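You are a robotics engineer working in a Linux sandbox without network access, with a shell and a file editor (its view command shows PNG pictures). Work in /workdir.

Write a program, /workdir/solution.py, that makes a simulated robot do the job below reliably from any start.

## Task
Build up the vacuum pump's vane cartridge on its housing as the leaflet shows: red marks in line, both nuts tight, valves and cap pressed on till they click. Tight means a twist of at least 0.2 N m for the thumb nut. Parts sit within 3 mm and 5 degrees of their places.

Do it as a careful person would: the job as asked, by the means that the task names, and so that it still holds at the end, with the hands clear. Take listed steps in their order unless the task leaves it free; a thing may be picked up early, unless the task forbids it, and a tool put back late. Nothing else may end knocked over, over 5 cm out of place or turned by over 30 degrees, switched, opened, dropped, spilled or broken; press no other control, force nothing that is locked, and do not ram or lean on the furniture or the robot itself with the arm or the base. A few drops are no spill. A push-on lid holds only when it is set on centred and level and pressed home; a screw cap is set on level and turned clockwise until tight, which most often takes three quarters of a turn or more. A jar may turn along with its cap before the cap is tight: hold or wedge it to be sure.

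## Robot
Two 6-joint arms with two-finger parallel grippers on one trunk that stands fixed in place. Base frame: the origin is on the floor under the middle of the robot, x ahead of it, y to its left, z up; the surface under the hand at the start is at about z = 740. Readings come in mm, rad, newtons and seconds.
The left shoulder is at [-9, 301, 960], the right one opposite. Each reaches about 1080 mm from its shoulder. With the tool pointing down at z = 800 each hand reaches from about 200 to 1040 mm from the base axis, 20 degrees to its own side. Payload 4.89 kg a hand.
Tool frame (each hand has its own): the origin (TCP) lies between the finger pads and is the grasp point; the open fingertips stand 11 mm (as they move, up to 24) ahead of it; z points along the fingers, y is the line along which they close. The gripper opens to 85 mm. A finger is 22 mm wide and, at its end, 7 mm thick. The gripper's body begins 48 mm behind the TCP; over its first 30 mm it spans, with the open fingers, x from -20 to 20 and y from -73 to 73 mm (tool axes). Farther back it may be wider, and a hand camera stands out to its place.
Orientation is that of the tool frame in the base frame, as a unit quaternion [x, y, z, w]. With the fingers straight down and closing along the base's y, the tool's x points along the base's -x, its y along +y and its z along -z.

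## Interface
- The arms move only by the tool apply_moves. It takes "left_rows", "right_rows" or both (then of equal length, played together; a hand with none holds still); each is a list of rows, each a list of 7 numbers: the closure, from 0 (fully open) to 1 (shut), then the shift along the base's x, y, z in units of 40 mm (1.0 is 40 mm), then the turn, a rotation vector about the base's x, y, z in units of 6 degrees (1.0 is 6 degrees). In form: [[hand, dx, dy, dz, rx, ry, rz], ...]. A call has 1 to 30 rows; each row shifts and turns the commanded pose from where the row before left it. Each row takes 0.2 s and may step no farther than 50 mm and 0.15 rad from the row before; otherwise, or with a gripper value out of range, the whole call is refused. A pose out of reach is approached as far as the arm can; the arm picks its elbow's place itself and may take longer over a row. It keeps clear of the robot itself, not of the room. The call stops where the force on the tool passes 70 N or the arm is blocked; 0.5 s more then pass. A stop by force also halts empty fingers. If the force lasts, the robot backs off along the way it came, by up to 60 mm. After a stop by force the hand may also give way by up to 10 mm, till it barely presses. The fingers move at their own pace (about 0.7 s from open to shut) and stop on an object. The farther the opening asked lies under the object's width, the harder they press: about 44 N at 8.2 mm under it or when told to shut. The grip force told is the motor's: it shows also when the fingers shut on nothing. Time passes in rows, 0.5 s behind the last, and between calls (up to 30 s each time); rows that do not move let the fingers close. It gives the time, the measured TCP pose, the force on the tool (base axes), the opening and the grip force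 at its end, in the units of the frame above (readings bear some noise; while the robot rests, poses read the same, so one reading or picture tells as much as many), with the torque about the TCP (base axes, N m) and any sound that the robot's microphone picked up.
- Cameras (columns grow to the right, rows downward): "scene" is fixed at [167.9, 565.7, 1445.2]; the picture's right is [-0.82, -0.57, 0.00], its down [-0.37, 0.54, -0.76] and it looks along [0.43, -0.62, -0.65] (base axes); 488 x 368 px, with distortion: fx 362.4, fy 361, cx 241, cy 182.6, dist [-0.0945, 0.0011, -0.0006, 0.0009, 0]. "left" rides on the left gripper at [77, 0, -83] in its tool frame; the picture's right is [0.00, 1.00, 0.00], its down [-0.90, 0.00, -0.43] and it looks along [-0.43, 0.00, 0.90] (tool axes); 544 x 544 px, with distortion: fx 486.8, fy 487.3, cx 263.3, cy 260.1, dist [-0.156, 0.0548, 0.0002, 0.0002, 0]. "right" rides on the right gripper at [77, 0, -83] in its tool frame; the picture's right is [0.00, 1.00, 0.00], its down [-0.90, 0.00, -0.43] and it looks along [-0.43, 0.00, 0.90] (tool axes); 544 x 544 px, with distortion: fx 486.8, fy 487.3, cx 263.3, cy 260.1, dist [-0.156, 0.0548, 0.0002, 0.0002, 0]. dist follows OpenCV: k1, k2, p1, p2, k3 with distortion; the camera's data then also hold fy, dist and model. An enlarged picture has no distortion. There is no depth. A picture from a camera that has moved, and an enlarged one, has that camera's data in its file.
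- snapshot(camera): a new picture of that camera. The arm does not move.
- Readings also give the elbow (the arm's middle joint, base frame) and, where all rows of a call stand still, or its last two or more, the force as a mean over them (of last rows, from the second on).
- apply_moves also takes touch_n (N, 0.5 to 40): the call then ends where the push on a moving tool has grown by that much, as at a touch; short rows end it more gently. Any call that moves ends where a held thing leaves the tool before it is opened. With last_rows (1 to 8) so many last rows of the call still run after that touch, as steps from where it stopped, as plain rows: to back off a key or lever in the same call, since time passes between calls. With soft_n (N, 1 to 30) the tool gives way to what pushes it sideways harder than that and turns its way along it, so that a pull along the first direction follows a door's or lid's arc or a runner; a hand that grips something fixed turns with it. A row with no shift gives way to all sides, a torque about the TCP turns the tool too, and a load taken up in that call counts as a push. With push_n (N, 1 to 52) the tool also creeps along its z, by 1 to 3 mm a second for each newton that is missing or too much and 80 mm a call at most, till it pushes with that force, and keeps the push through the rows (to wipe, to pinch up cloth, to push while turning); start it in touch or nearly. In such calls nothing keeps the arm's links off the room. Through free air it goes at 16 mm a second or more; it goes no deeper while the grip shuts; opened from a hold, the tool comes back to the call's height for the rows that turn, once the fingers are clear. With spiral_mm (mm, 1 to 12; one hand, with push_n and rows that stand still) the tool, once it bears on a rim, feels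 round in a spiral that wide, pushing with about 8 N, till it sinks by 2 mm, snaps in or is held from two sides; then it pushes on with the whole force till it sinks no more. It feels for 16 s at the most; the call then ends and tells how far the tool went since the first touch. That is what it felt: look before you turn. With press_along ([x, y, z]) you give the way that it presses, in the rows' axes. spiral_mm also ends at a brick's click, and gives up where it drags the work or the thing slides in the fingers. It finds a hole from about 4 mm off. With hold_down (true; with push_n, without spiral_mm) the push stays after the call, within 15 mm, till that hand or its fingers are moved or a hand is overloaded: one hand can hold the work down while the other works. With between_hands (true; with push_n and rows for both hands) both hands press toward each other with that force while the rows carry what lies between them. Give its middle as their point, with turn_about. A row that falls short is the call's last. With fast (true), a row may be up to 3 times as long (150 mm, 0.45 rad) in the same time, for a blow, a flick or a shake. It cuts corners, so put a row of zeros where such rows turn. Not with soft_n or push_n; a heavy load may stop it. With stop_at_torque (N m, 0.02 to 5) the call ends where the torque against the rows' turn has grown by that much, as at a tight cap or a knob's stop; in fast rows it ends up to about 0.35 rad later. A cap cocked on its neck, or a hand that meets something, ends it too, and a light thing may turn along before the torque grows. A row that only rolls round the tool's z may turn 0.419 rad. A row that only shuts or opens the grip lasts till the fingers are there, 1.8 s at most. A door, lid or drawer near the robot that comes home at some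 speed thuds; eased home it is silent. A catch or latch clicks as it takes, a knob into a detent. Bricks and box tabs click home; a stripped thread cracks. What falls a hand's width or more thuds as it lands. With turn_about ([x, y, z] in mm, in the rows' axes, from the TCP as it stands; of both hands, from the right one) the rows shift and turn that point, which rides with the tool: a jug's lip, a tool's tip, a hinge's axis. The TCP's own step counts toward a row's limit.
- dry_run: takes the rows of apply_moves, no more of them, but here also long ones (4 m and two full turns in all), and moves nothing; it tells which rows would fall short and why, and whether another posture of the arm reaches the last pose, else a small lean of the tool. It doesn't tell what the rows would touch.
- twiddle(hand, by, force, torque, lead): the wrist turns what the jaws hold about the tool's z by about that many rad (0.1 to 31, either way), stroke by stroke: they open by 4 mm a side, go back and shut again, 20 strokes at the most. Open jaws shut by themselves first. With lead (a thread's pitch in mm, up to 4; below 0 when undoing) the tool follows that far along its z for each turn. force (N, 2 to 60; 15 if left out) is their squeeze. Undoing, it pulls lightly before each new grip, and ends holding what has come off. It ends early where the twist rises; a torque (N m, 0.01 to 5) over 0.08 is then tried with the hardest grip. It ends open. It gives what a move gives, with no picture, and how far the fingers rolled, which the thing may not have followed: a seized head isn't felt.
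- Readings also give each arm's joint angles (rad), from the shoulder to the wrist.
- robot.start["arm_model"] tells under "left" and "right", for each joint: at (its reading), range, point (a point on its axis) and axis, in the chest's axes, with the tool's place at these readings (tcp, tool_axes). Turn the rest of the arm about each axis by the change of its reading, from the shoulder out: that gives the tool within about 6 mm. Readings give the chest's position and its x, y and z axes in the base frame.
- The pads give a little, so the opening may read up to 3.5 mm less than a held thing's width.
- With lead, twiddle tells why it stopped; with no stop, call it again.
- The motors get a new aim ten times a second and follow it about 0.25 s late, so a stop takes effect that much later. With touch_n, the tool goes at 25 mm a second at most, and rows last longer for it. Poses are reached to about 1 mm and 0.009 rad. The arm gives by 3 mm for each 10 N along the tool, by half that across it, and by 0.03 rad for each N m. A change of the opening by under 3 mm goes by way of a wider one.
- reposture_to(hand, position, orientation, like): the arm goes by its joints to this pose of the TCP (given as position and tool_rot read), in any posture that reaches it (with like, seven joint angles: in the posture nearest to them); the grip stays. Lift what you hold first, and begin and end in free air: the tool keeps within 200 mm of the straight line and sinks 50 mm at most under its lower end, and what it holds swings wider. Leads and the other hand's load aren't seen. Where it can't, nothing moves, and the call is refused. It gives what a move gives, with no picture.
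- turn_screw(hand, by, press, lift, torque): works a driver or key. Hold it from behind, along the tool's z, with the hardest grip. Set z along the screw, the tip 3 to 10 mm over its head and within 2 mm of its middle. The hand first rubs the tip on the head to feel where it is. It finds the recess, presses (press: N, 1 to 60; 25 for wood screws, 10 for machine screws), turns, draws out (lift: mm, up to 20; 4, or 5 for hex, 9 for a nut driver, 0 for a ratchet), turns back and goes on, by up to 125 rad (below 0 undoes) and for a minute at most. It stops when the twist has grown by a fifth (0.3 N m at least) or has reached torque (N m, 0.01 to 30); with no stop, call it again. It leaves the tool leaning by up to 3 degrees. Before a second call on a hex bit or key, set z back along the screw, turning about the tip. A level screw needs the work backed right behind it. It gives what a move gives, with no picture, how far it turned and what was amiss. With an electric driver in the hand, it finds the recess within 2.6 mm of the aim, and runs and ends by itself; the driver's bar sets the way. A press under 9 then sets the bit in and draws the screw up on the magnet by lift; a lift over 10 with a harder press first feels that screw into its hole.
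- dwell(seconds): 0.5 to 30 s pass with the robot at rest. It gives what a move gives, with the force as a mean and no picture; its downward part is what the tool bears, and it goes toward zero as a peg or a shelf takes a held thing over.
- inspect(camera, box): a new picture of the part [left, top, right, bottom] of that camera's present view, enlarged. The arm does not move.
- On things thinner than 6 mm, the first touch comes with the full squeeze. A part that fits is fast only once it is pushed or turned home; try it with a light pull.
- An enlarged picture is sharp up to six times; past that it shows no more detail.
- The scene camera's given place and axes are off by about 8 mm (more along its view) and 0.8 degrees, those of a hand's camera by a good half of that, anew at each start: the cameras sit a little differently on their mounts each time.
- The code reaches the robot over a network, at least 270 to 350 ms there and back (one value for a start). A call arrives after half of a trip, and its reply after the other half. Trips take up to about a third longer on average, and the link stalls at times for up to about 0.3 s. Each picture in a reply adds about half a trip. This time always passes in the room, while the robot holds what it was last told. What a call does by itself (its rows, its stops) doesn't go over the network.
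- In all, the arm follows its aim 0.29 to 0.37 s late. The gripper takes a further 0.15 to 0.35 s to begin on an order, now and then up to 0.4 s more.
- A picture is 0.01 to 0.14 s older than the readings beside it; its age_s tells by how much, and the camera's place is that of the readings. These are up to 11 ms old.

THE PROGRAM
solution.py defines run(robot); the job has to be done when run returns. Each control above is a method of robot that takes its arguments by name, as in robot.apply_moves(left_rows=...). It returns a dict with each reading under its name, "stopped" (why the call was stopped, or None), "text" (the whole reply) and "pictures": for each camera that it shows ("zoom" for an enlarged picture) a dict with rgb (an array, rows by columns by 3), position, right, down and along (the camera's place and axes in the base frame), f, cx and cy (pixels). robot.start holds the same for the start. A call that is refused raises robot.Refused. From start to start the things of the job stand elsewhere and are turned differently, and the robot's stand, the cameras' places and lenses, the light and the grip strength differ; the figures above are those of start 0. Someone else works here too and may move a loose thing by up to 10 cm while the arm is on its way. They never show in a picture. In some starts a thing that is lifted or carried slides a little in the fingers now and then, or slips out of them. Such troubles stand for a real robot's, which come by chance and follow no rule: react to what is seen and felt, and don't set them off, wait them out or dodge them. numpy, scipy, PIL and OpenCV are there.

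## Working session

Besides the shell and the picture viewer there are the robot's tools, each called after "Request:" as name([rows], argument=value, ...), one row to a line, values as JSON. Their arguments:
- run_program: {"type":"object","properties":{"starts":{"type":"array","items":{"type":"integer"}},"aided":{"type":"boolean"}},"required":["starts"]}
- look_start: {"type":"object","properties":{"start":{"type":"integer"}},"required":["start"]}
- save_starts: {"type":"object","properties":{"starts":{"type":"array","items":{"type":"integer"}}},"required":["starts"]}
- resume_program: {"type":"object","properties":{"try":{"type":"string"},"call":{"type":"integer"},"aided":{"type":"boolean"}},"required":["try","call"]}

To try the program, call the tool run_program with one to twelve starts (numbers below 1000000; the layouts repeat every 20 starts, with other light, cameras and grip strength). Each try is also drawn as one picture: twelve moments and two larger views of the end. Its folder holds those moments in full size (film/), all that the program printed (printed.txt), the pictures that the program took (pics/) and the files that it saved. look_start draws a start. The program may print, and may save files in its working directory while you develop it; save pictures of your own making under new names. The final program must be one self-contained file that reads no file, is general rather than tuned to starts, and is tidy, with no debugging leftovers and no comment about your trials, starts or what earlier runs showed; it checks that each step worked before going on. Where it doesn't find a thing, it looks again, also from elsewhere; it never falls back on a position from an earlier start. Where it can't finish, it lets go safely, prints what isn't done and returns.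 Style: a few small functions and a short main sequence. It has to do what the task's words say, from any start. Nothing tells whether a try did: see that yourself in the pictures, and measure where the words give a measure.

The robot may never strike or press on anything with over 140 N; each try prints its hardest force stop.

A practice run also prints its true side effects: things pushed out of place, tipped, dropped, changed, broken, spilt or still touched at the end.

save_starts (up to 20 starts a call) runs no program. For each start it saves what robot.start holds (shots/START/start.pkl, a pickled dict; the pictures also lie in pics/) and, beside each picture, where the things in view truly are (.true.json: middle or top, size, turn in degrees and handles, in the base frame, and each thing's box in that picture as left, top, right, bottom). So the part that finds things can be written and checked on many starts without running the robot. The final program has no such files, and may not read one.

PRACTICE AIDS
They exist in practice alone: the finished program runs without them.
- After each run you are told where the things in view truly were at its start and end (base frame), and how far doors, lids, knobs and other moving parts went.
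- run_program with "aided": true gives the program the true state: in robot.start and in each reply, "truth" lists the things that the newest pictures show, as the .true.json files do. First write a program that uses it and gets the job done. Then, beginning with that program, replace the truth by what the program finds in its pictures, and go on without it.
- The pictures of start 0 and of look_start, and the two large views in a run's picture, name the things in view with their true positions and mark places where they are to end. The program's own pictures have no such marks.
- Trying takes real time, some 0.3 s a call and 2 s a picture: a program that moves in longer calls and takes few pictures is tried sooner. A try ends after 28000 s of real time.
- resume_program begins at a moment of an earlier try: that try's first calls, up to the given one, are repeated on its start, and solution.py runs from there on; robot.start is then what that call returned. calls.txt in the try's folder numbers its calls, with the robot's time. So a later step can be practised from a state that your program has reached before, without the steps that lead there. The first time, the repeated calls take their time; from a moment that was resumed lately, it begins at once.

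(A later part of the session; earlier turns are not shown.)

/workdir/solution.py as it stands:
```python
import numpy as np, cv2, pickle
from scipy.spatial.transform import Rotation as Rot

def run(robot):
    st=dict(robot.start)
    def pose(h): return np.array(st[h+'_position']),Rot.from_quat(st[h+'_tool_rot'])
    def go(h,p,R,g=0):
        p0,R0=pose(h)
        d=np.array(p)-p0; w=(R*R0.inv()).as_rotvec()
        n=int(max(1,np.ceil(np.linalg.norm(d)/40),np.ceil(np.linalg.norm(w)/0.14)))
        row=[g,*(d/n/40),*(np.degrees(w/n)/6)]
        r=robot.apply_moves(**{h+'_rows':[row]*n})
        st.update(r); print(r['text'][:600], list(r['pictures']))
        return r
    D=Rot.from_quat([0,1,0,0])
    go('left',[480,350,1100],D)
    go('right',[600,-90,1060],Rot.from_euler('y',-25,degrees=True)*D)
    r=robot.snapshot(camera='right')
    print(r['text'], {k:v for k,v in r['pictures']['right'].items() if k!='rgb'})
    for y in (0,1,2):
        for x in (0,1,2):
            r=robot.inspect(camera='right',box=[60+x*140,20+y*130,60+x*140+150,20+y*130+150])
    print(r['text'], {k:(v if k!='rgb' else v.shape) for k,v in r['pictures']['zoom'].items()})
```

Request:
run_program(starts=[0], aided=true)

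```text
start 0: the program ran to its end; ended at 11 s after 12 calls; force stops 0; side effects: none; picture: runs/002_start0/film.png
truly, at the start (base frame, mm): shaft seal middle [790.0, -172.0, 744.0], turned 15.0 degrees; tall rotor middle [780.0, -56.0, 752.0], turned -8.0 degrees; tall stator middle [534.0, 112.0, 752.0], turned -99.0 degrees; tall vane middle [728.0, -206.0, 764.0], turned -90.0 degrees; tall vane middle [728.0, -242.0, 764.0], turned -90.0 degrees; short rotor middle [660.0, 209.0, 748.0], turned -47.0 degrees; short stator middle [565.0, 302.0, 748.0], turned -32.0 degrees; short vane middle [629.0, -102.0, 748.0], turned -17.0 degrees; short vane middle [653.0, -1.0, 748.0], turned 47.0 degrees; middle plate middle [658.0, 76.0, 745.0], turned 112.0 degrees; end cover middle [544.0, -347.0, 749.0], turned 80.0 degrees; dowel pin middle [764.0, -224.0, 794.0], turned -90.0 degrees; spacer collar middle [575.0, -249.0, 745.0], turned -172.0 degrees; dowel pin middle [764.0, -296.0, 794.0], turned -90.0 degrees; spacer collar middle [508.0, -438.0, 745.0], turned 32.0 degrees; thumb nut middle [501.0, -75.0, 747.0], turned -77.0 degrees
truly, at the end (base frame, mm): shaft seal middle [790.0, -172.0, 744.0], turned 15.0 degrees; tall rotor middle [780.0, -56.0, 752.0], turned -8.0 degrees; tall stator middle [534.0, 112.0, 752.0], turned -99.0 degrees; tall vane middle [728.0, -206.0, 764.0], turned -90.0 degrees; tall vane middle [728.0, -242.0, 764.0], turned -90.0 degrees; short rotor middle [660.0, 209.0, 748.0], turned -47.0 degrees; short stator middle [565.0, 302.0, 748.0], turned -32.0 degrees; short vane middle [629.0, -102.0, 748.0], turned -17.0 degrees; short vane middle [653.0, -1.0, 748.0], turned 47.0 degrees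; middle plate middle [658.0, 76.0, 745.0], turned 112.0 degrees; dowel pin middle [764.0, -224.0, 794.0], turned -90.0 degrees; spacer collar middle [575.0, -249.0, 745.0], turned -172.0 degrees; dowel pin middle [764.0, -296.0, 794.0], turned -90.0 degrees; thumb nut middle [501.0, -75.0, 747.0], turned -77.0 degrees; exhaust valve middle [512.0, -146.0, 746.0], turned 54.0 degrees; bearing cap middle [626.0, -208.0, 746.0], turned 47.0 degrees
t: 2.6
left_position: [479.9, 349.3, 1099.8]
left_tool_rot: [0.0, 1.0, -0.002, 0.0]
left_wrist_force: [-0.2, -0.7, 0.0]
left_wrist_torque: [0.03, 0.02, 0.0]
left_width: 85.3
left_gripper_force: 0.0
left_joint angles: [-0.155, -0.206, 0.0, 1.864, 1.658, 1.567, -0.155]
left_elbow: [-23.8, 401.0, 1377.0]
right_position: [536.9, -421.3, 1117.0]
right_tool_rot: [0.0, 1.0, 0.0, 0.0]
right_wrist_force: [-0.3, -0.1, -0.1]
right_wrist_torque: [-0.01, 0.02, 0.0]
right_width: 85.3
right_gripper_force: 0.0
right_joint angles: [-0.288, -0.079, 0.0, 1.712, 1.634, 1.571, -0.288]
right_elbow: [29.1, -403.1, 1 []
t: 5.6
left_position: [480.0, 349.1, 1099.5]
left_tool_rot: [0.0, 1.0, 0.0, 0.0]
left_wrist_force: [-0.3, 0.1, -0.2]
left_wrist_torque: [0.0, 0.02, 0.01]
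left_width: 85.3
left_gripper_force: 0.0
left_joint angles: [-0.154, -0.204, 0.0, 1.864, 1.66, 1.571, -0.154]
left_elbow: [-21.6, 400.0, 1376.7]
right_position: [602.0, -90.7, 1059.8]
right_tool_rot: [0.0, 0.976, 0.0, 0.217]
right_wrist_force: [-1.1, 0.3, 0.7]
right_wrist_torque: [0.02, 0.02, 0.05]
right_width: 85.3
right_gripper_force: 0.1
right_joint angles: [0.398, 0.176, 0.0, 1.758, 2.34, 1.737, 0.363]
right_elbow: [126.0, -384.5, 1377.0] []
taken {'position': array([ 497.2,  -89. , 1101.8]), 'right': array([ 7.0e-04,  1.0e+00, -1.6e-03]), 'down': array([0.6362, 0.0008, 0.7716]), 'along': array([ 0.7716, -0.0016, -0.6362]), 'f': 486.8, 'cx': 263.3, 'cy': 260.1, 'fy': 487.3, 'dist': array([-0.156 ,  0.0548,  0.0002,  0.0002,  0.    ]), 'model': 'radial', 'age_s': 0.034}
3.36 times; it has an f, cx and cy of its own {'position': array([ 497.2,  -89. , 1101.8]), 'right': array([ 6.0e-04,  1.0e+00, -1.5e-03]), 'down': array([6.363e-01, 7.000e-04, 7.715e-01]), 'along': array([ 0.7715, -0.0014, -0.6363]), 'f': 1637.4, 'cx': -259.1, 'cy': -62.3, 'age_s': 0.019, 'rgb': (544, 544, 3)}
```

```bash
cd /workdir; ls runs/002_start0 runs/002_start0/pics; cat runs/002_start0/calls.txt; python3 -c "
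from PIL import Image
import glob
f=sorted(glob.glob('runs/002_start0/pics/*zoom*.png'));print(f)
W=Image.new('RGB',(544*3,544*3))
for i,x in enumerate(f): W.paste(Image.open(x),((i%3)*544,(i//3)*544))
W.rotate(180).save('/tmp/a.png')"
```

```text
runs/002_start0:
calls.txt
film
film.png
pics
printed.txt
solution.py

runs/002_start0/pics:
000_left.json
000_left.png
000_right.json
000_right.png
000_scene.json
000_scene.png
004_right.json
004_right.png
005_zoom.json
005_zoom.png
006_zoom.json
006_zoom.png
007_zoom.json
007_zoom.png
008_zoom.json
008_zoom.png
009_zoom.json
009_zoom.png
010_zoom.json
010_zoom.png
011_zoom.json
011_zoom.png
012_zoom.json
012_zoom.png
013_zoom.json
013_zoom.png
1 2.6 s apply_moves
2 5.6 s apply_moves
3 5.9 s snapshot
4 6.4 s inspect
5 6.9 s inspect
6 7.4 s inspect
7 7.9 s inspect
8 8.3 s inspect
9 8.8 s inspect
10 9.3 s inspect
11 9.8 s inspect
12 10.3 s inspect
['runs/002_start0/pics/005_zoom.png', 'runs/002_start0/pics/006_zoom.png', 'runs/002_start0/pics/007_zoom.png', 'runs/002_start0/pics/008_zoom.png', 'runs/002_start0/pics/009_zoom.png', 'runs/002_start0/pics/010_zoom.png', 'runs/002_start0/pics/011_zoom.png', 'runs/002_start0/pics/012_zoom.png', 'runs/002_start0/pics/013_zoom.png']
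```

View /tmp/a.png

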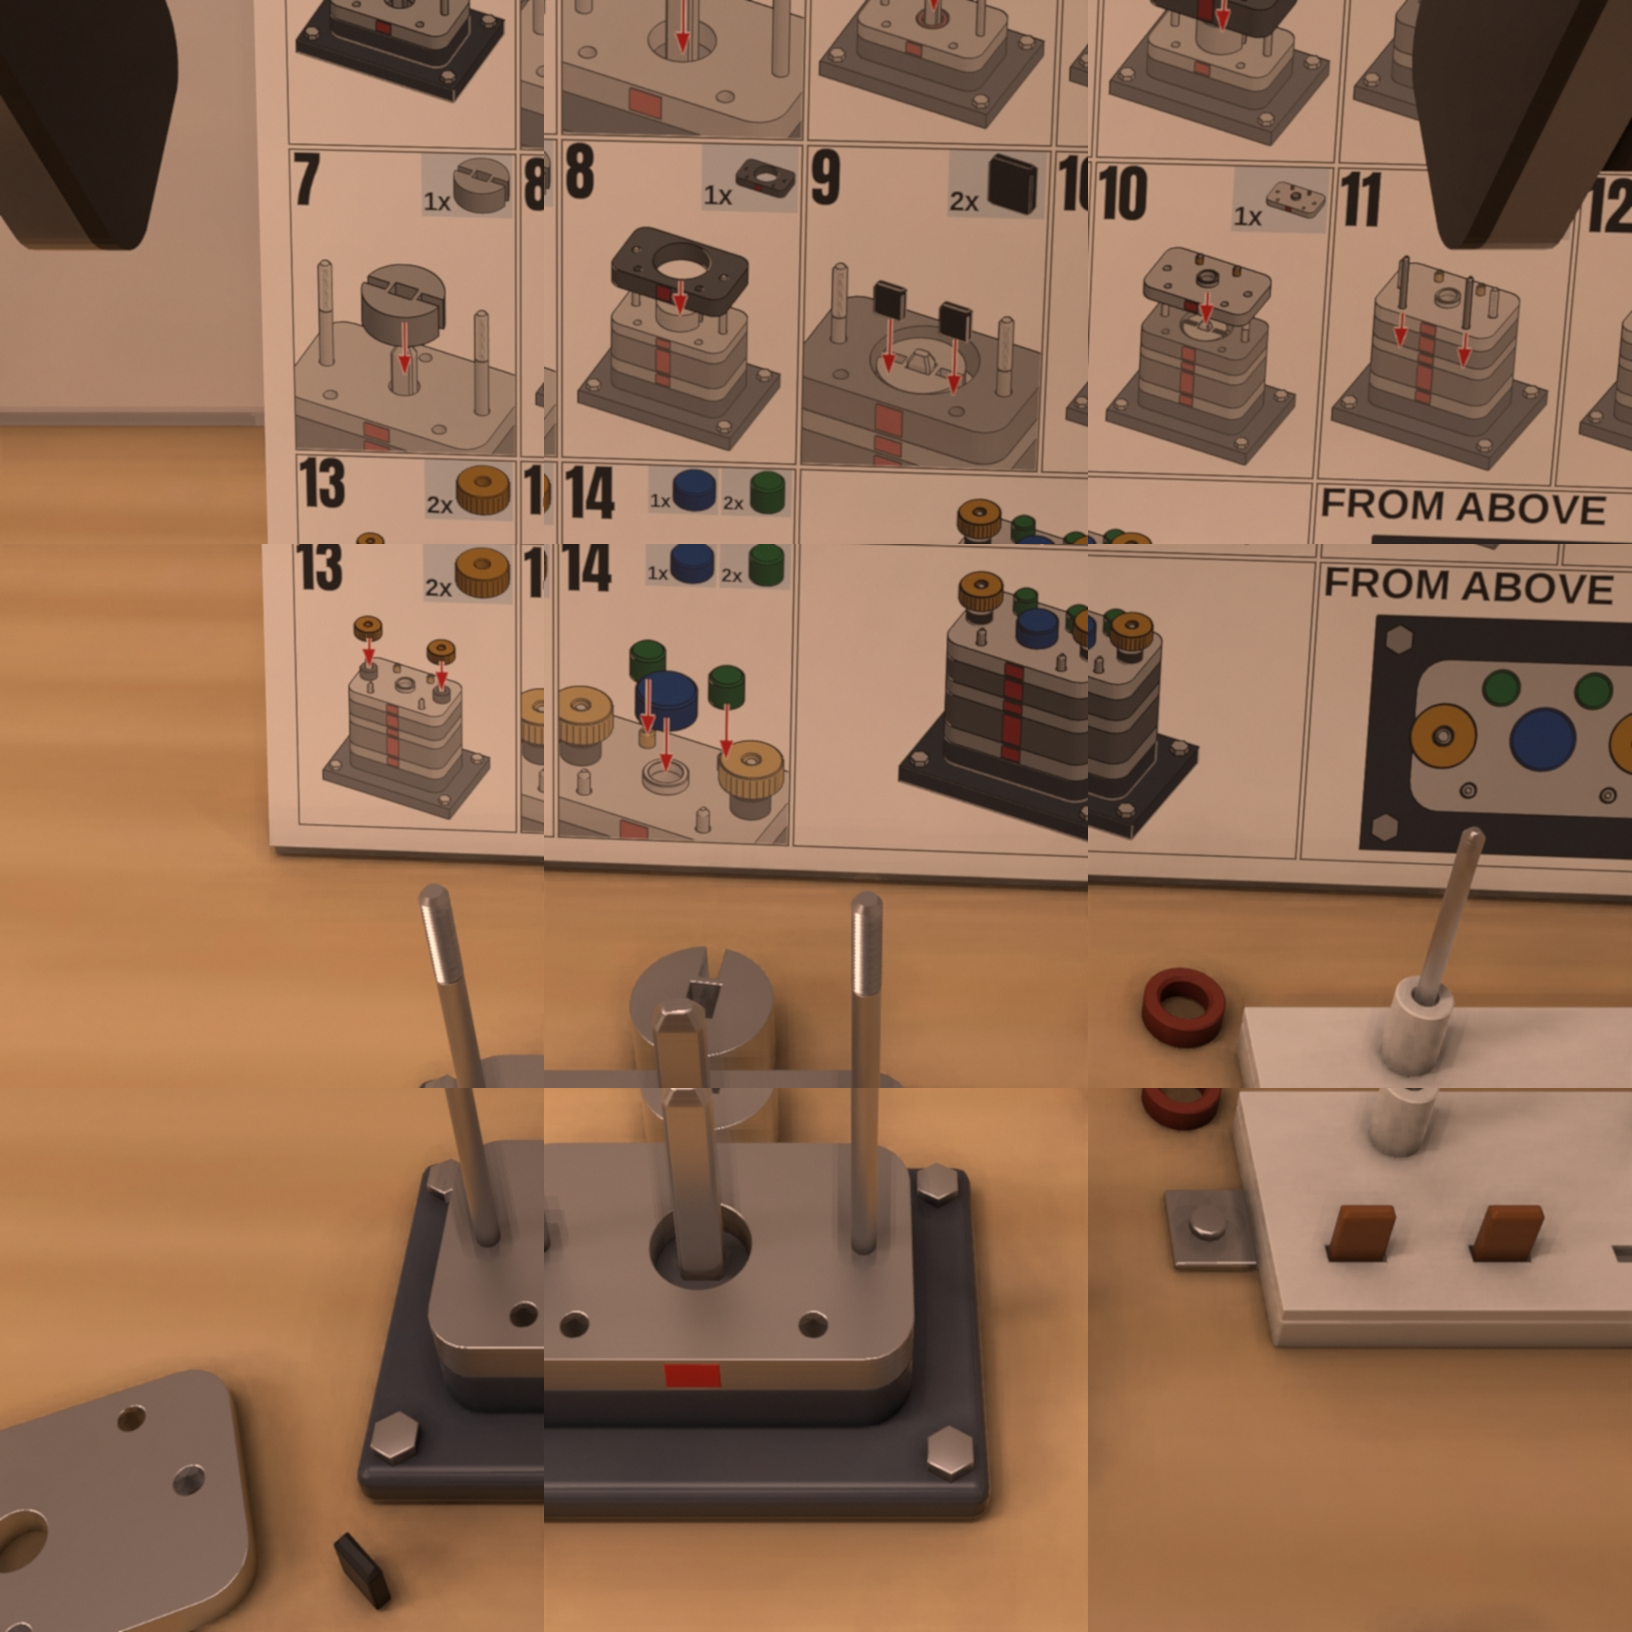

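```bash
cd /workdir; python3 - <<'EOF'
s=open('solution.py').read()
i=s.index("    go('right'")
s=s[:i]+'''    go('right',[640,-120,1120],Rot.from_euler('y',-35,degrees=True)*D)
    r=robot.snapshot(camera='right')
    for x in (0,1,2):
        r=robot.inspect(camera='right',box=[90+x*130,160,90+x*130+160,320])
    for t in r['truth']: print(t)
'''
s=s.replace("print(r['text'][:600], list(r['pictures']))","")
open('solution.py','w').write(s)
EOF
```

```text
(no output)
```

Request:
run_program(starts=[0], aided=true)

```text
start 0: the program ran to its end; ended at 7 s after 6 calls; force stops 0; side effects: none; picture: runs/003_start0/film.png
truly, at the start (base frame, mm): shaft seal middle [790.0, -172.0, 744.0], turned 15.0 degrees; tall rotor middle [780.0, -56.0, 752.0], turned -8.0 degrees; tall stator middle [534.0, 112.0, 752.0], turned -99.0 degrees; tall vane middle [728.0, -206.0, 764.0], turned -90.0 degrees; tall vane middle [728.0, -242.0, 764.0], turned -90.0 degrees; short rotor middle [660.0, 209.0, 748.0], turned -47.0 degrees; short stator middle [565.0, 302.0, 748.0], turned -32.0 degrees; short vane middle [629.0, -102.0, 748.0], turned -17.0 degrees; short vane middle [653.0, -1.0, 748.0], turned 47.0 degrees; middle plate middle [658.0, 76.0, 745.0], turned 112.0 degrees; end cover middle [544.0, -347.0, 749.0], turned 80.0 degrees; dowel pin middle [764.0, -224.0, 794.0], turned -90.0 degrees; spacer collar middle [575.0, -249.0, 745.0], turned -172.0 degrees; dowel pin middle [764.0, -296.0, 794.0], turned -90.0 degrees; spacer collar middle [508.0, -438.0, 745.0], turned 32.0 degrees; thumb nut middle [501.0, -75.0, 747.0], turned -77.0 degrees
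truly, at the end (base frame, mm): shaft seal middle [790.0, -172.0, 744.0], turned 15.0 degrees; tall rotor middle [780.0, -56.0, 752.0], turned -8.0 degrees; tall stator middle [534.0, 112.0, 752.0], turned -99.0 degrees; tall vane middle [728.0, -206.0, 764.0], turned -90.0 degrees; tall vane middle [728.0, -242.0, 764.0], turned -90.0 degrees; short rotor middle [660.0, 209.0, 748.0], turned -47.0 degrees; short stator middle [565.0, 302.0, 748.0], turned -32.0 degrees; short vane middle [629.0, -102.0, 748.0], turned -17.0 degrees; short vane middle [653.0, -1.0, 748.0], turned 47.0 degrees; middle plate middle [658.0, 76.0, 745.0], turned 112.0 degrees; dowel pin middle [764.0, -224.0, 794.0], turned -90.0 degrees; spacer collar middle [575.0, -249.0, 745.0], turned -172.0 degrees; dowel pin middle [764.0, -296.0, 794.0], turned -90.0 degrees; thumb nut middle [501.0, -75.0, 747.0], turned -77.0 degrees; thumb nut middle [770.0, -392.0, 747.0], turned 99.0 degrees; exhaust valve middle [512.0, -146.0, 746.0], turned 54.0 degrees
{'name': 'shaft seal', 'centre': [790.0, -172.0, 744.0], 'size': [22.0, 22.0, 8.0], 'yaw': 15.0, 'tilt': 0, 'foot_top_z': [740.0, 748.0]}
{'name': 'tall rotor', 'centre': [780.0, -56.0, 752.0], 'size': [35.0, 35.0, 24.0], 'yaw': -8.0, 'tilt': 0, 'foot_top_z': [740.0, 764.0]}
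{'name': 'tall stator', 'centre': [534.0, 112.0, 752.0], 'size': [96.0, 58.0, 24.0], 'yaw': -99.0, 'tilt': 0, 'foot_top_z': [740.0, 764.0]}
{'name': 'tall vane', 'centre': [728.0, -206.0, 764.0], 'size': [13.0, 4.0, 24.0], 'yaw': -90.0, 'tilt': 0, 'foot_top_z': [752.0, 775.0]}
{'name': 'tall vane', 'centre': [728.0, -242.0, 764.0], 'size': [13.0, 4.0, 24.0], 'yaw': -90.0, 'tilt': 0, 'foot_top_z': [752.0, 775.0]}
{'name': 'short rotor', 'centre': [660.0, 209.0, 748.0], 'size': [35.0, 35.0, 16.0], 'yaw': -47.0, 'tilt': 0, 'foot_top_z': [740.0, 756.0]}
{'name': 'short stator', 'centre': [565.0, 302.0, 748.0], 'size': [96.0, 58.0, 16.0], 'yaw': -32.0, 'tilt': 0, 'foot_top_z': [740.0, 756.0]}
{'name': 'short vane', 'centre': [629.0, -102.0, 748.0], 'size': [13.0, 4.0, 16.0], 'yaw': -17.0, 'tilt': 0, 'foot_top_z': [740.0, 755.0]}
{'name': 'short vane', 'centre': [653.0, -1.0, 748.0], 'size': [13.0, 4.0, 16.0], 'yaw': 47.0, 'tilt': 0, 'foot_top_z': [740.0, 755.0]}
{'name': 'middle plate', 'centre': [658.0, 76.0, 745.0], 'size': [96.0, 58.0, 10.0], 'yaw': 112.0, 'tilt': 0, 'foot_top_z': [740.0, 750.0]}
{'name': 'end cover', 'centre': [544.0, -347.0, 749.0], 'size': [96.0, 58.0, 19.0], 'yaw': 80.0, 'tilt': 0, 'foot_top_z': [740.0, 759.0]}
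{'name': 'dowel pin', 'centre': [764.0, -224.0, 794.0], 'size': [5.0, 5.0, 84.0], 'yaw': -90.0, 'tilt': 0, 'foot_top_z': [752.0, 837.0]}
{'name': 'spacer collar', 'centre': [575.0, -249.0, 745.0], 'size': [16.0, 16.0, 10.0], 'yaw': -172.0, 'tilt': 0, 'foot_top_z': [740.0, 750.0]}
{'name': 'dowel pin', 'centre': [764.0, -296.0, 794.0], 'size': [5.0, 5.0, 84.0], 'yaw': -90.0, 'tilt': 0, 'foot_top_z': [752.0, 837.0]}
{'name': 'thumb nut', 'centre': [501.0, -75.0, 747.0], 'size': [25.0, 25.0, 15.0], 'yaw': -77.0, 'tilt': 0, 'foot_top_z': [740.0, 755.0]}
{'name': 'thumb nut', 'centre': [770.0, -392.0, 747.0], 'size': [25.0, 25.0, 15.0], 'yaw': 99.0, 'tilt': 0, 'foot_top_z': [740.0, 755.0]}
```

```bash
cd /workdir; python3 -c "
from PIL import Image
import glob
d=sorted(glob.glob('runs/*'))[-1]
f=sorted(glob.glob(d+'/pics/*zoom*.png'))
W=Image.new('RGB',(544*3,544))
for i,x in enumerate(f): W.paste(Image.open(x),((i%3)*544,(i//3)*544))
W.rotate(180).save('/tmp/a.png')"
```

```text
(no output)
```

View /tmp/a.png

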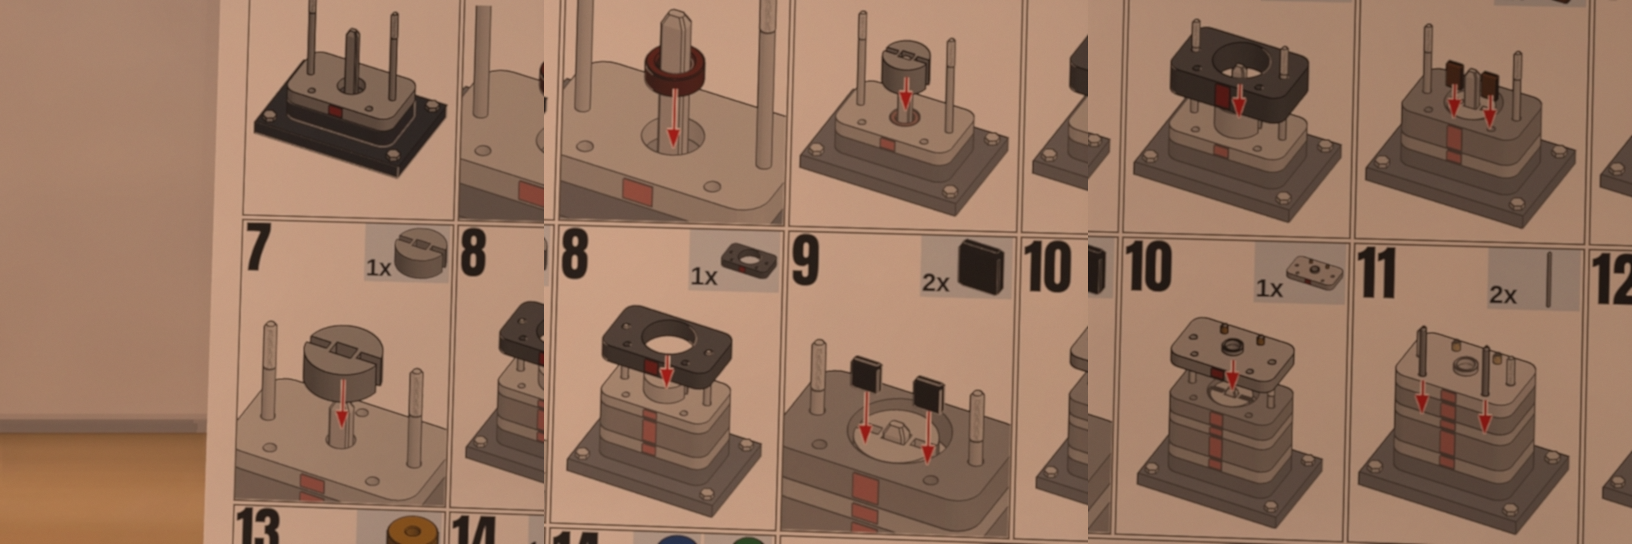

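```bash
mkdir -p /workdir/dev; cd /workdir; cat > dev/base.py <<'EOF'
import numpy as np, cv2, pickle
from scipy.spatial.transform import Rotation as Rot
np.set_printoptions(precision=2,suppress=True,linewidth=200)
D=Rot.from_quat([0,1,0,0])
def yawR(a,tilt=0): return Rot.from_euler('z',a,degrees=True)*Rot.from_euler('y',tilt,degrees=True)*D
class B:
    def __init__(s,robot): s.r=robot; s.st=dict(robot.start); s.g={'left':0,'right':0}; s.log=[]
    def pose(s,h): return np.array(s.st[h+'_position']),Rot.from_quat(s.st[h+'_tool_rot'])
    def go(s,h,p,R,g=None,step=40,**kw):
        if g is not None: s.g[h]=g
        p0,R0=s.pose(h)
        d=np.array(p)-p0; w=(R*R0.inv()).as_rotvec()
        n=int(min(30,max(1,np.ceil(np.linalg.norm(d)/step),np.ceil(np.linalg.norm(w)/0.14))))
        row=[s.g[h],*(d/n/40),*(np.degrees(w/n)/6)]
        r=s.r.apply_moves(**{h+'_rows':[row]*n},**kw)
        s.st.update(r)
        return r
    def err(s,h,p,R):
        p0,R0=s.pose(h)
        return p0-np.array(p),np.degrees((R0*R.inv()).as_rotvec())
    def dwell(s,t=0.5): s.st.update(s.r.dwell(seconds=t))
    def aim(s,h,tgt,R,dist):
        c=np.array([77,0,-83.]);a=np.array([-.4305,0,.9026])
        return s.go(h,np.array(tgt)-R.apply(c+a*dist),R)
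    def zoom(s,h,z,c=(263,260),tag=''):
        k=272/z
        r=s.r.inspect(camera=h,box=[c[0]-k,c[1]-k,c[0]+k,c[1]+k])
        p=dict(r['pictures']['zoom']); p['tool']=(s.st[h+'_position'],s.st[h+'_tool_rot']); p['tag']=tag;p['h']=h
        s.log.append(p); return r
    def snap(s,h,tag=''):
        r=s.r.snapshot(camera=h)
        p=dict(r['pictures'][h]); p['tool']=(s.st.get(h+'_position'),s.st.get(h+'_tool_rot')); p['tag']=tag;p['h']=h;p['truth']=r.get('truth')
        s.log.append(p); return r
    def save(s): pickle.dump(s.log,open('log.pkl','wb'))
EOF
cat dev/base.py > solution.py; cat >> solution.py <<'EOF'
def run(robot):
    b=B(robot)
    b.go('left',[480,350,1100],D)
    h='right'
    for p,R in (([700,-60,950],D),([720,-50,930],yawR(90)),([720.5,-50,930],yawR(90)),([720.5,-49,930],yawR(90.5))):
        for k in range(3):
            b.go(h,p,R); print('go',*b.err(h,p,R),b.st['t'],b.st['right_tool_rot'])
            b.dwell(); print('  dw',*b.err(h,p,R))
        b.dwell(3); print('  dw3',*b.err(h,p,R))
    H=[715,-58,770]
    for yaw,tilt,dist,z in ((90,0,260,2.2),(45,15,240,2),(0,25,240,2),(0,0,260,2.2),(0,-20,270,2.2),(-45,15,240,2),(-90,0,260,2.2),(-90,25,240,2),(-130,10,260,2.2)):
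        r=b.aim(h,H,yawR(yaw,tilt),dist); print(r['stopped'],b.st['right_position'],b.st['right_joint angles'])
        b.dwell(1)
        r=b.zoom(h,z,tag='housing')
    print(r.keys())
    b.save()
EOF
```

```text
(no output)
```

Request:
run_program(starts=[0])

```text
start 0: the program ran to its end; ended at 92 s after 56 calls; force stops 0; side effects: none; picture: runs/004_start0/film.png
truly, at the start (base frame, mm): shaft seal middle [790.0, -172.0, 744.0], turned 15.0 degrees; tall rotor middle [780.0, -56.0, 752.0], turned -8.0 degrees; tall stator middle [534.0, 112.0, 752.0], turned -99.0 degrees; tall vane middle [728.0, -206.0, 764.0], turned -90.0 degrees; tall vane middle [728.0, -242.0, 764.0], turned -90.0 degrees; short rotor middle [660.0, 209.0, 748.0], turned -47.0 degrees; short stator middle [565.0, 302.0, 748.0], turned -32.0 degrees; short vane middle [629.0, -102.0, 748.0], turned -17.0 degrees; short vane middle [653.0, -1.0, 748.0], turned 47.0 degrees; middle plate middle [658.0, 76.0, 745.0], turned 112.0 degrees; end cover middle [544.0, -347.0, 749.0], turned 80.0 degrees; dowel pin middle [764.0, -224.0, 794.0], turned -90.0 degrees; spacer collar middle [575.0, -249.0, 745.0], turned -172.0 degrees; dowel pin middle [764.0, -296.0, 794.0], turned -90.0 degrees; spacer collar middle [508.0, -438.0, 745.0], turned 32.0 degrees; thumb nut middle [501.0, -75.0, 747.0], turned -77.0 degrees
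truly, at the end (base frame, mm): shaft seal middle [790.0, -172.0, 744.0], turned 15.0 degrees; tall rotor middle [780.0, -56.0, 752.0], turned -8.0 degrees; tall stator middle [534.0, 112.0, 752.0], turned -99.0 degrees; tall vane middle [728.0, -206.0, 764.0], turned -90.0 degrees; tall vane middle [728.0, -242.0, 764.0], turned -90.0 degrees; short rotor middle [660.0, 209.0, 748.0], turned -47.0 degrees; short stator middle [565.0, 302.0, 748.0], turned -32.0 degrees; short vane middle [629.0, -102.0, 748.0], turned -17.0 degrees; short vane middle [653.0, -1.0, 748.0], turned 47.0 degrees; middle plate middle [658.0, 76.0, 745.0], turned 112.0 degrees; spacer collar middle [575.0, -249.0, 745.0], turned -172.0 degrees; dowel pin middle [764.0, -296.0, 794.0], turned -90.0 degrees; thumb nut middle [501.0, -75.0, 747.0], turned -77.0 degrees; exhaust valve middle [512.0, -146.0, 746.0], turned 54.0 degrees; bearing cap middle [626.0, -208.0, 746.0], turned 47.0 degrees; pump leaflet middle [936.0, -148.0, 873.0], turned -93.0 degrees
go [ 2.2 -0.5 -2.8] [0. 0. 0.] 6.7 [0.0, 1.0, 0.0, 0.0]
  dw [ 2.2 -0.5 -2.8] [0. 0. 0.]
go [-0.8 -0.1  0.3] [0. 0. 0.] 10.0 [0.0, 1.0, 0.0, 0.0]
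  dw [-0.8 -0.1  0.4] [0. 0. 0.]
go [-0.8 -0.1  0.4] [0. 0. 0.] 12.5 [0.0, 1.0, 0.0, 0.0]
  dw [-0.8 -0.1  0.4] [0. 0. 0.]
  dw3 [-0.8 -0.1  0.4] [0. 0. 0.]
go [0.  0.  1.9] [-0.08  0.24  0.16] 20.9 [0.708, -0.706, -0.001, 0.002]
  dw [ 0.  -0.1  2. ] [-0.16  0.16  0.16]
go [-0.9 -0.7 -0.1] [ 0.16 -0.16  0.16] 23.4 [0.708, -0.706, 0.0, -0.002]
  dw [-0.9 -0.7 -0.2] [ 0.16 -0.16  0.16]
go [-0.7  0.8 -0.2] [ 0.08 -0.24 -0.4 ] 25.8 [-0.705, 0.71, -0.001, 0.002]
  dw [-0.7  0.7 -0.1] [ 0.24 -0.24 -0.4 ]
  dw3 [-0.7  0.8 -0.1] [ 0.24 -0.24 -0.4 ]
go [ 0.9 -0.2 -0.1] [-0.08  0.24  0.16] 32.1 [0.708, -0.706, -0.001, 0.002]
  dw [ 0.8 -0.1  0. ] [-0.08  0.24  0.16]
go [ 0.8 -0.1  0. ] [-0.08  0.24  0.16] 34.6 [0.708, -0.706, -0.001, 0.002]
  dw [ 0.8 -0.1  0. ] [-0.08  0.24  0.16]
go [-0.7  0.1 -1. ] [ 0.16 -0.16 -0.4 ] 37.0 [-0.705, 0.71, 0.0, 0.002]
  dw [-0.6  0.1 -1. ] [ 0.16 -0.16 -0.4 ]
  dw3 [-0.6  0.1 -1. ] [ 0.16 -0.16 -0.4 ]
go [-0.8 -1.   1. ] [-0.08  0.24  0.15] 43.3 [0.711, -0.703, -0.001, 0.002]
  dw [-0.8 -1.   1. ] [-0.08  0.24  0.15]
go [0.1 1.3 0. ] [-0.32 -0.49  0.15] 45.7 [0.711, -0.703, 0.005, -0.001]
  dw [0.2 1.3 0.1] [-0.32 -0.49  0.15]
go [-0.6  0.4  0. ] [ 0.16 -0.16  0.15] 48.2 [0.711, -0.703, 0.0, -0.002]
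  dw [-0.5  0.4  0. ] [ 0.16 -0.16  0.15]
  dw3 [-0.5  0.4  0. ] [ 0.16 -0.16  0.15]
None [715.7, -94.2, 921.9] [0.278, 0.639, 0.0, 1.29, 1.925, 1.571, -1.286]
None [721.7, -51.5, 905.7] [0.363, 0.867, 0.0, 0.887, 1.515, 1.674, -0.41]
None [746.7, -58.4, 902.3] [0.276, 1.079, 0.0, 0.487, 1.143, 1.459, 0.25]
None [679.9, -59.0, 921.1] [0.339, 0.606, 0.0, 1.346, 1.946, 1.571, 0.344]
None [623.5, -57.5, 908.6] [0.424, 0.442, 0.0, 1.789, 2.557, 1.716, 0.403]
None [721.5, -65.7, 906.0] [0.239, 0.74, 0.0, 1.143, 1.747, 1.347, 1.005]
None [714.5, -21.7, 921.7] [0.37, 0.721, 0.0, 1.147, 1.864, 1.571, 1.941]
None [715.3, -92.1, 903.1] [0.138, 0.599, 0.0, 1.492, 2.159, 1.141, 1.723]
None [720.5, -49.9, 925.4] [0.302, 0.621, 0.0, 1.36, 2.128, 1.475, 2.578]
dict_keys(['stopped', 'text', '2.16 times; it has an f, cx and cy of its own', 'pictures'])
```

```bash
cd /workdir; cat > dev/mont.py <<'EOF'
import sys,glob,cv2,numpy as np
def mont(ims,cols=3,size=None,out='/tmp/a.png',labels=None):
    size=size or ims[0].shape[1]
    rows=(len(ims)+cols-1)//cols
    W=np.zeros((rows*size,cols*size,3),np.uint8)
    for i,im in enumerate(ims):
        k=size/max(im.shape[:2]); im=cv2.resize(im,None,fx=k,fy=k,interpolation=cv2.INTER_AREA)[:size,:size].copy()
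        if labels: cv2.putText(im,str(labels[i]),(3,14),0,.45,(0,255,255),1)
        W[(i//cols)*size:(i//cols)*size+im.shape[0],(i%cols)*size:(i%cols)*size+im.shape[1]]=im
    cv2.imwrite(out,W)
if __name__=='__main__':
    cols,size=int(sys.argv[1]),int(sys.argv[2])
    f=sys.argv[3:]
    mont([cv2.imread(x) for x in f],cols,size,labels=[x.split('/')[-1][:-4] for x in f])
EOF
d=$(ls -d runs/* | tail -1); ls $d; python3 dev/mont.py 3 440 $d/pics/*zoom.png
```

```text
calls.txt
film
film.png
log.pkl
pics
printed.txt
solution.py
```

View /tmp/a.png

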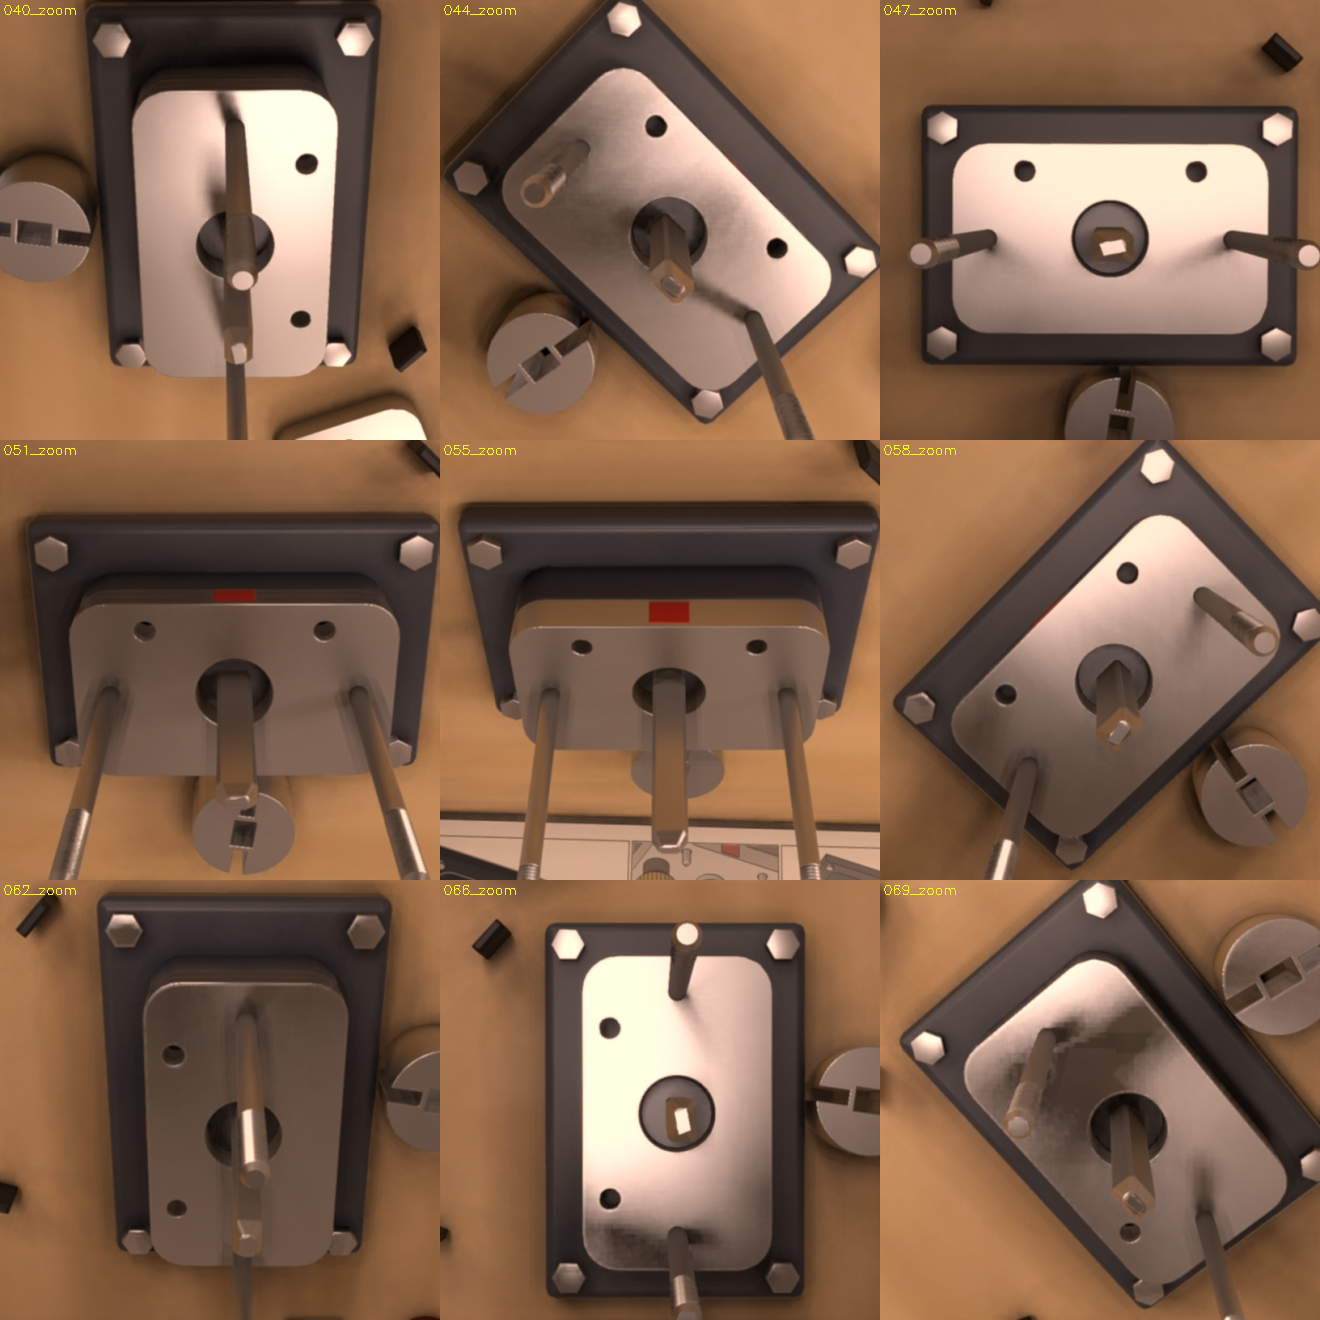

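```bash
cd /workdir; cat dev/base.py > solution.py; cat >> solution.py <<'EOF'
def run(robot):
    b=B(robot)
    b.go('left',[480,350,1100],D)
    h='right'
    b.go(h,[715,-58,950],yawR(90)); b.dwell()
    P=np.array([715,-58,950.])
    def step(d,w=(0,0,0),n=1):
        nonlocal P
        P=P+d
        b.st.update(robot.apply_moves(right_rows=[[0,*(np.array(d)/40/n),*(np.array(w)/6/n)]]*n))
        print(np.array(d),np.array(w),'cmd',P,*b.err(h,P,yawR(90)),b.st['right_joint angles'],b.st['t'])
    step([0,0,0])
    for i in range(8): step([.3,0,0])
    for i in range(10): step([-.3,0,0])
    for i in range(6): step([0,0.3,0])
    for i in range(6): step([0,0,-1])
    for i in range(4): step([0,0,-10],n=4)
    for i in range(4): step([0,0,0],[0,0,.2])
    for i in range(4): step([0,0,0],[0,0,-.2])
    print(b.st['text'])
EOF
```

```text
(no output)
```

Request:
run_program(starts=[0], aided=true)

```text
start 0: the program ran to its end; ended at 59 s after 46 calls; force stops 0; side effects: none; picture: runs/005_start0/film.png
truly, at the start (base frame, mm): shaft seal middle [790.0, -172.0, 744.0], turned 15.0 degrees; tall rotor middle [780.0, -56.0, 752.0], turned -8.0 degrees; tall stator middle [534.0, 112.0, 752.0], turned -99.0 degrees; tall vane middle [728.0, -206.0, 764.0], turned -90.0 degrees; tall vane middle [728.0, -242.0, 764.0], turned -90.0 degrees; short rotor middle [660.0, 209.0, 748.0], turned -47.0 degrees; short stator middle [565.0, 302.0, 748.0], turned -32.0 degrees; short vane middle [629.0, -102.0, 748.0], turned -17.0 degrees; short vane middle [653.0, -1.0, 748.0], turned 47.0 degrees; middle plate middle [658.0, 76.0, 745.0], turned 112.0 degrees; end cover middle [544.0, -347.0, 749.0], turned 80.0 degrees; dowel pin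 middle [764.0, -224.0, 794.0], turned -90.0 degrees; spacer collar middle [575.0, -249.0, 745.0], turned -172.0 degrees; dowel pin middle [764.0, -296.0, 794.0], turned -90.0 degrees; spacer collar middle [508.0, -438.0, 745.0], turned 32.0 degrees; thumb nut middle [501.0, -75.0, 747.0], turned -77.0 degrees
truly, at the end (base frame, mm): shaft seal middle [790.0, -172.0, 744.0], turned 15.0 degrees; tall rotor middle [780.0, -56.0, 752.0], turned -8.0 degrees; tall stator middle [534.0, 112.0, 752.0], turned -99.0 degrees; tall vane middle [728.0, -206.0, 764.0], turned -90.0 degrees; tall vane middle [728.0, -242.0, 764.0], turned -90.0 degrees; short rotor middle [660.0, 209.0, 748.0], turned -47.0 degrees; short stator middle [565.0, 302.0, 748.0], turned -32.0 degrees; short vane middle [629.0, -102.0, 748.0], turned -17.0 degrees; short vane middle [653.0, -1.0, 748.0], turned 47.0 degrees; middle plate middle [658.0, 76.0, 745.0], turned 112.0 degrees; spacer collar middle [575.0, -249.0, 745.0], turned -172.0 degrees; dowel pin middle [764.0, -296.0, 794.0], turned -90.0 degrees; thumb nut middle [501.0, -75.0, 747.0], turned -77.0 degrees; exhaust valve middle [512.0, -146.0, 746.0], turned 54.0 degrees; bearing cap middle [626.0, -208.0, 746.0], turned 47.0 degrees; pump leaflet middle [936.0, -148.0, 873.0], turned -93.0 degrees
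.   -0.16 -0.16] [0.328, 0.658, 0.0, 1.199, 1.861, 1.573, -1.239] 42.7
[  0   0 -10] [0 0 0] cmd [714.4 -56.2 934. ] [ 0.1 -0.5  0.2] [-0.   -0.16 -0.16] [0.328, 0.665, 0.0, 1.213, 1.881, 1.573, -1.239] 44.4
[  0   0 -10] [0 0 0] cmd [714.4 -56.2 924. ] [-0.9  0.   0.4] [-0.   -0.32 -0.16] [0.328, 0.67, 0.0, 1.23, 1.904, 1.573, -1.239] 46.2
[  0   0 -10] [0 0 0] cmd [714.4 -56.2 914. ] [-0.3  0.4  0.2] [-0.   -0.16 -0.16] [0.328, 0.681, 0.0, 1.239, 1.925, 1.573, -1.239] 47.9
[  0   0 -10] [0 0 0] cmd [714.4 -56.2 904. ] [-0.3  0.4 -0.2] [-0.   -0.16 -0.16] [0.328, 0.689, 0.0, 1.253, 1.946, 1.573, -1.239] 49.7
[0 0 0] [0.  0.  0.2] cmd [714.4 -56.2 904. ] [-0.3  0.4  0. ] [-0.   -0.16  0.32] [0.328, 0.689, 0.0, 1.253, 1.946, 1.573, -1.248] 50.8
[0 0 0] [0.  0.  0.2] cmd [714.4 -56.2 904. ] [-0.3  0.4 -0.1] [-0.   -0.16  0.32] [0.328, 0.689, 0.0, 1.253, 1.946, 1.573, -1.248] 52.0
[0 0 0] [0.  0.  0.2] cmd [714.4 -56.2 904. ] [-0.3  0.4 -0.1] [-0.   -0.16  0.32] [0.328, 0.689, 0.0, 1.253, 1.946, 1.573, -1.248] 53.1
[0 0 0] [0.  0.  0.2] cmd [714.4 -56.2 904. ] [-0.3  0.4 -0.1] [-0.   -0.16  0.81] [0.328, 0.689, 0.0, 1.253, 1.946, 1.573, -1.257] 54.2
[0 0 0] [ 0.   0.  -0.2] cmd [714.4 -56.2 904. ] [-0.3  0.4 -0.1] [-0.   -0.16  0.81] [0.328, 0.689, 0.0, 1.253, 1.946, 1.573, -1.257] 55.4
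[0 0 0] [ 0.   0.  -0.2] cmd [714.4 -56.2 904. ] [-0.3  0.4 -0.1] [-0.   -0.16  0.32] [0.328, 0.689, 0.0, 1.253, 1.946, 1.573, -1.248] 56.5
[0 0 0] [ 0.   0.  -0.2] cmd [714.4 -56.2 904. ] [-0.3  0.4 -0.1] [-0.   -0.16  0.32] [0.328, 0.689, 0.0, 1.253, 1.946, 1.573, -1.248] 57.7
[0 0 0] [ 0.   0.  -0.2] cmd [714.4 -56.2 904. ] [-0.3  0.4 -0.1] [-0.   -0.16  0.32] [0.328, 0.689, 0.0, 1.253, 1.946, 1.573, -1.248] 58.8
t: 58.8
left_position: [480.1, 349.1, 1099.4]
left_tool_rot: [0.0, 1.0, 0.0, 0.0]
left_wrist_force: [-0.2, 1.0, -0.5]
left_wrist_torque: [0.0, 0.04, -0.02]
left_width: 85.3
left_gripper_force: 0.0
left_joint angles: [-0.154, -0.204, 0.0, 1.864, 1.66, 1.571, -0.154]
left_elbow: [-21.6, 400.0, 1376.7]
right_position: [714.1, -55.8, 903.9]
right_tool_rot: [0.709, -0.705, 0.001, -0.001]
right_wrist_force: [-0.1, -0.1, -0.1]
right_wrist_torque: [0.0, 0.04, 0.03]
right_width: 85.3
right_gripper_force: 0.3
right_joint angles: [0.328, 0.689, 0.0, 1.253, 1.946, 1.573, -1.248]
right_elbow: [311.3, -326.2, 1286.3]
right joints allow a turn about the tool's z of: [4.189, -1.745]
chest position: [-0.0, 0.2, 960.1]
chest axes: [[1.0, 0.0, 0.0], [0.0, 1.0, 0.0], [0.0, 0.0, 1.0]]
```

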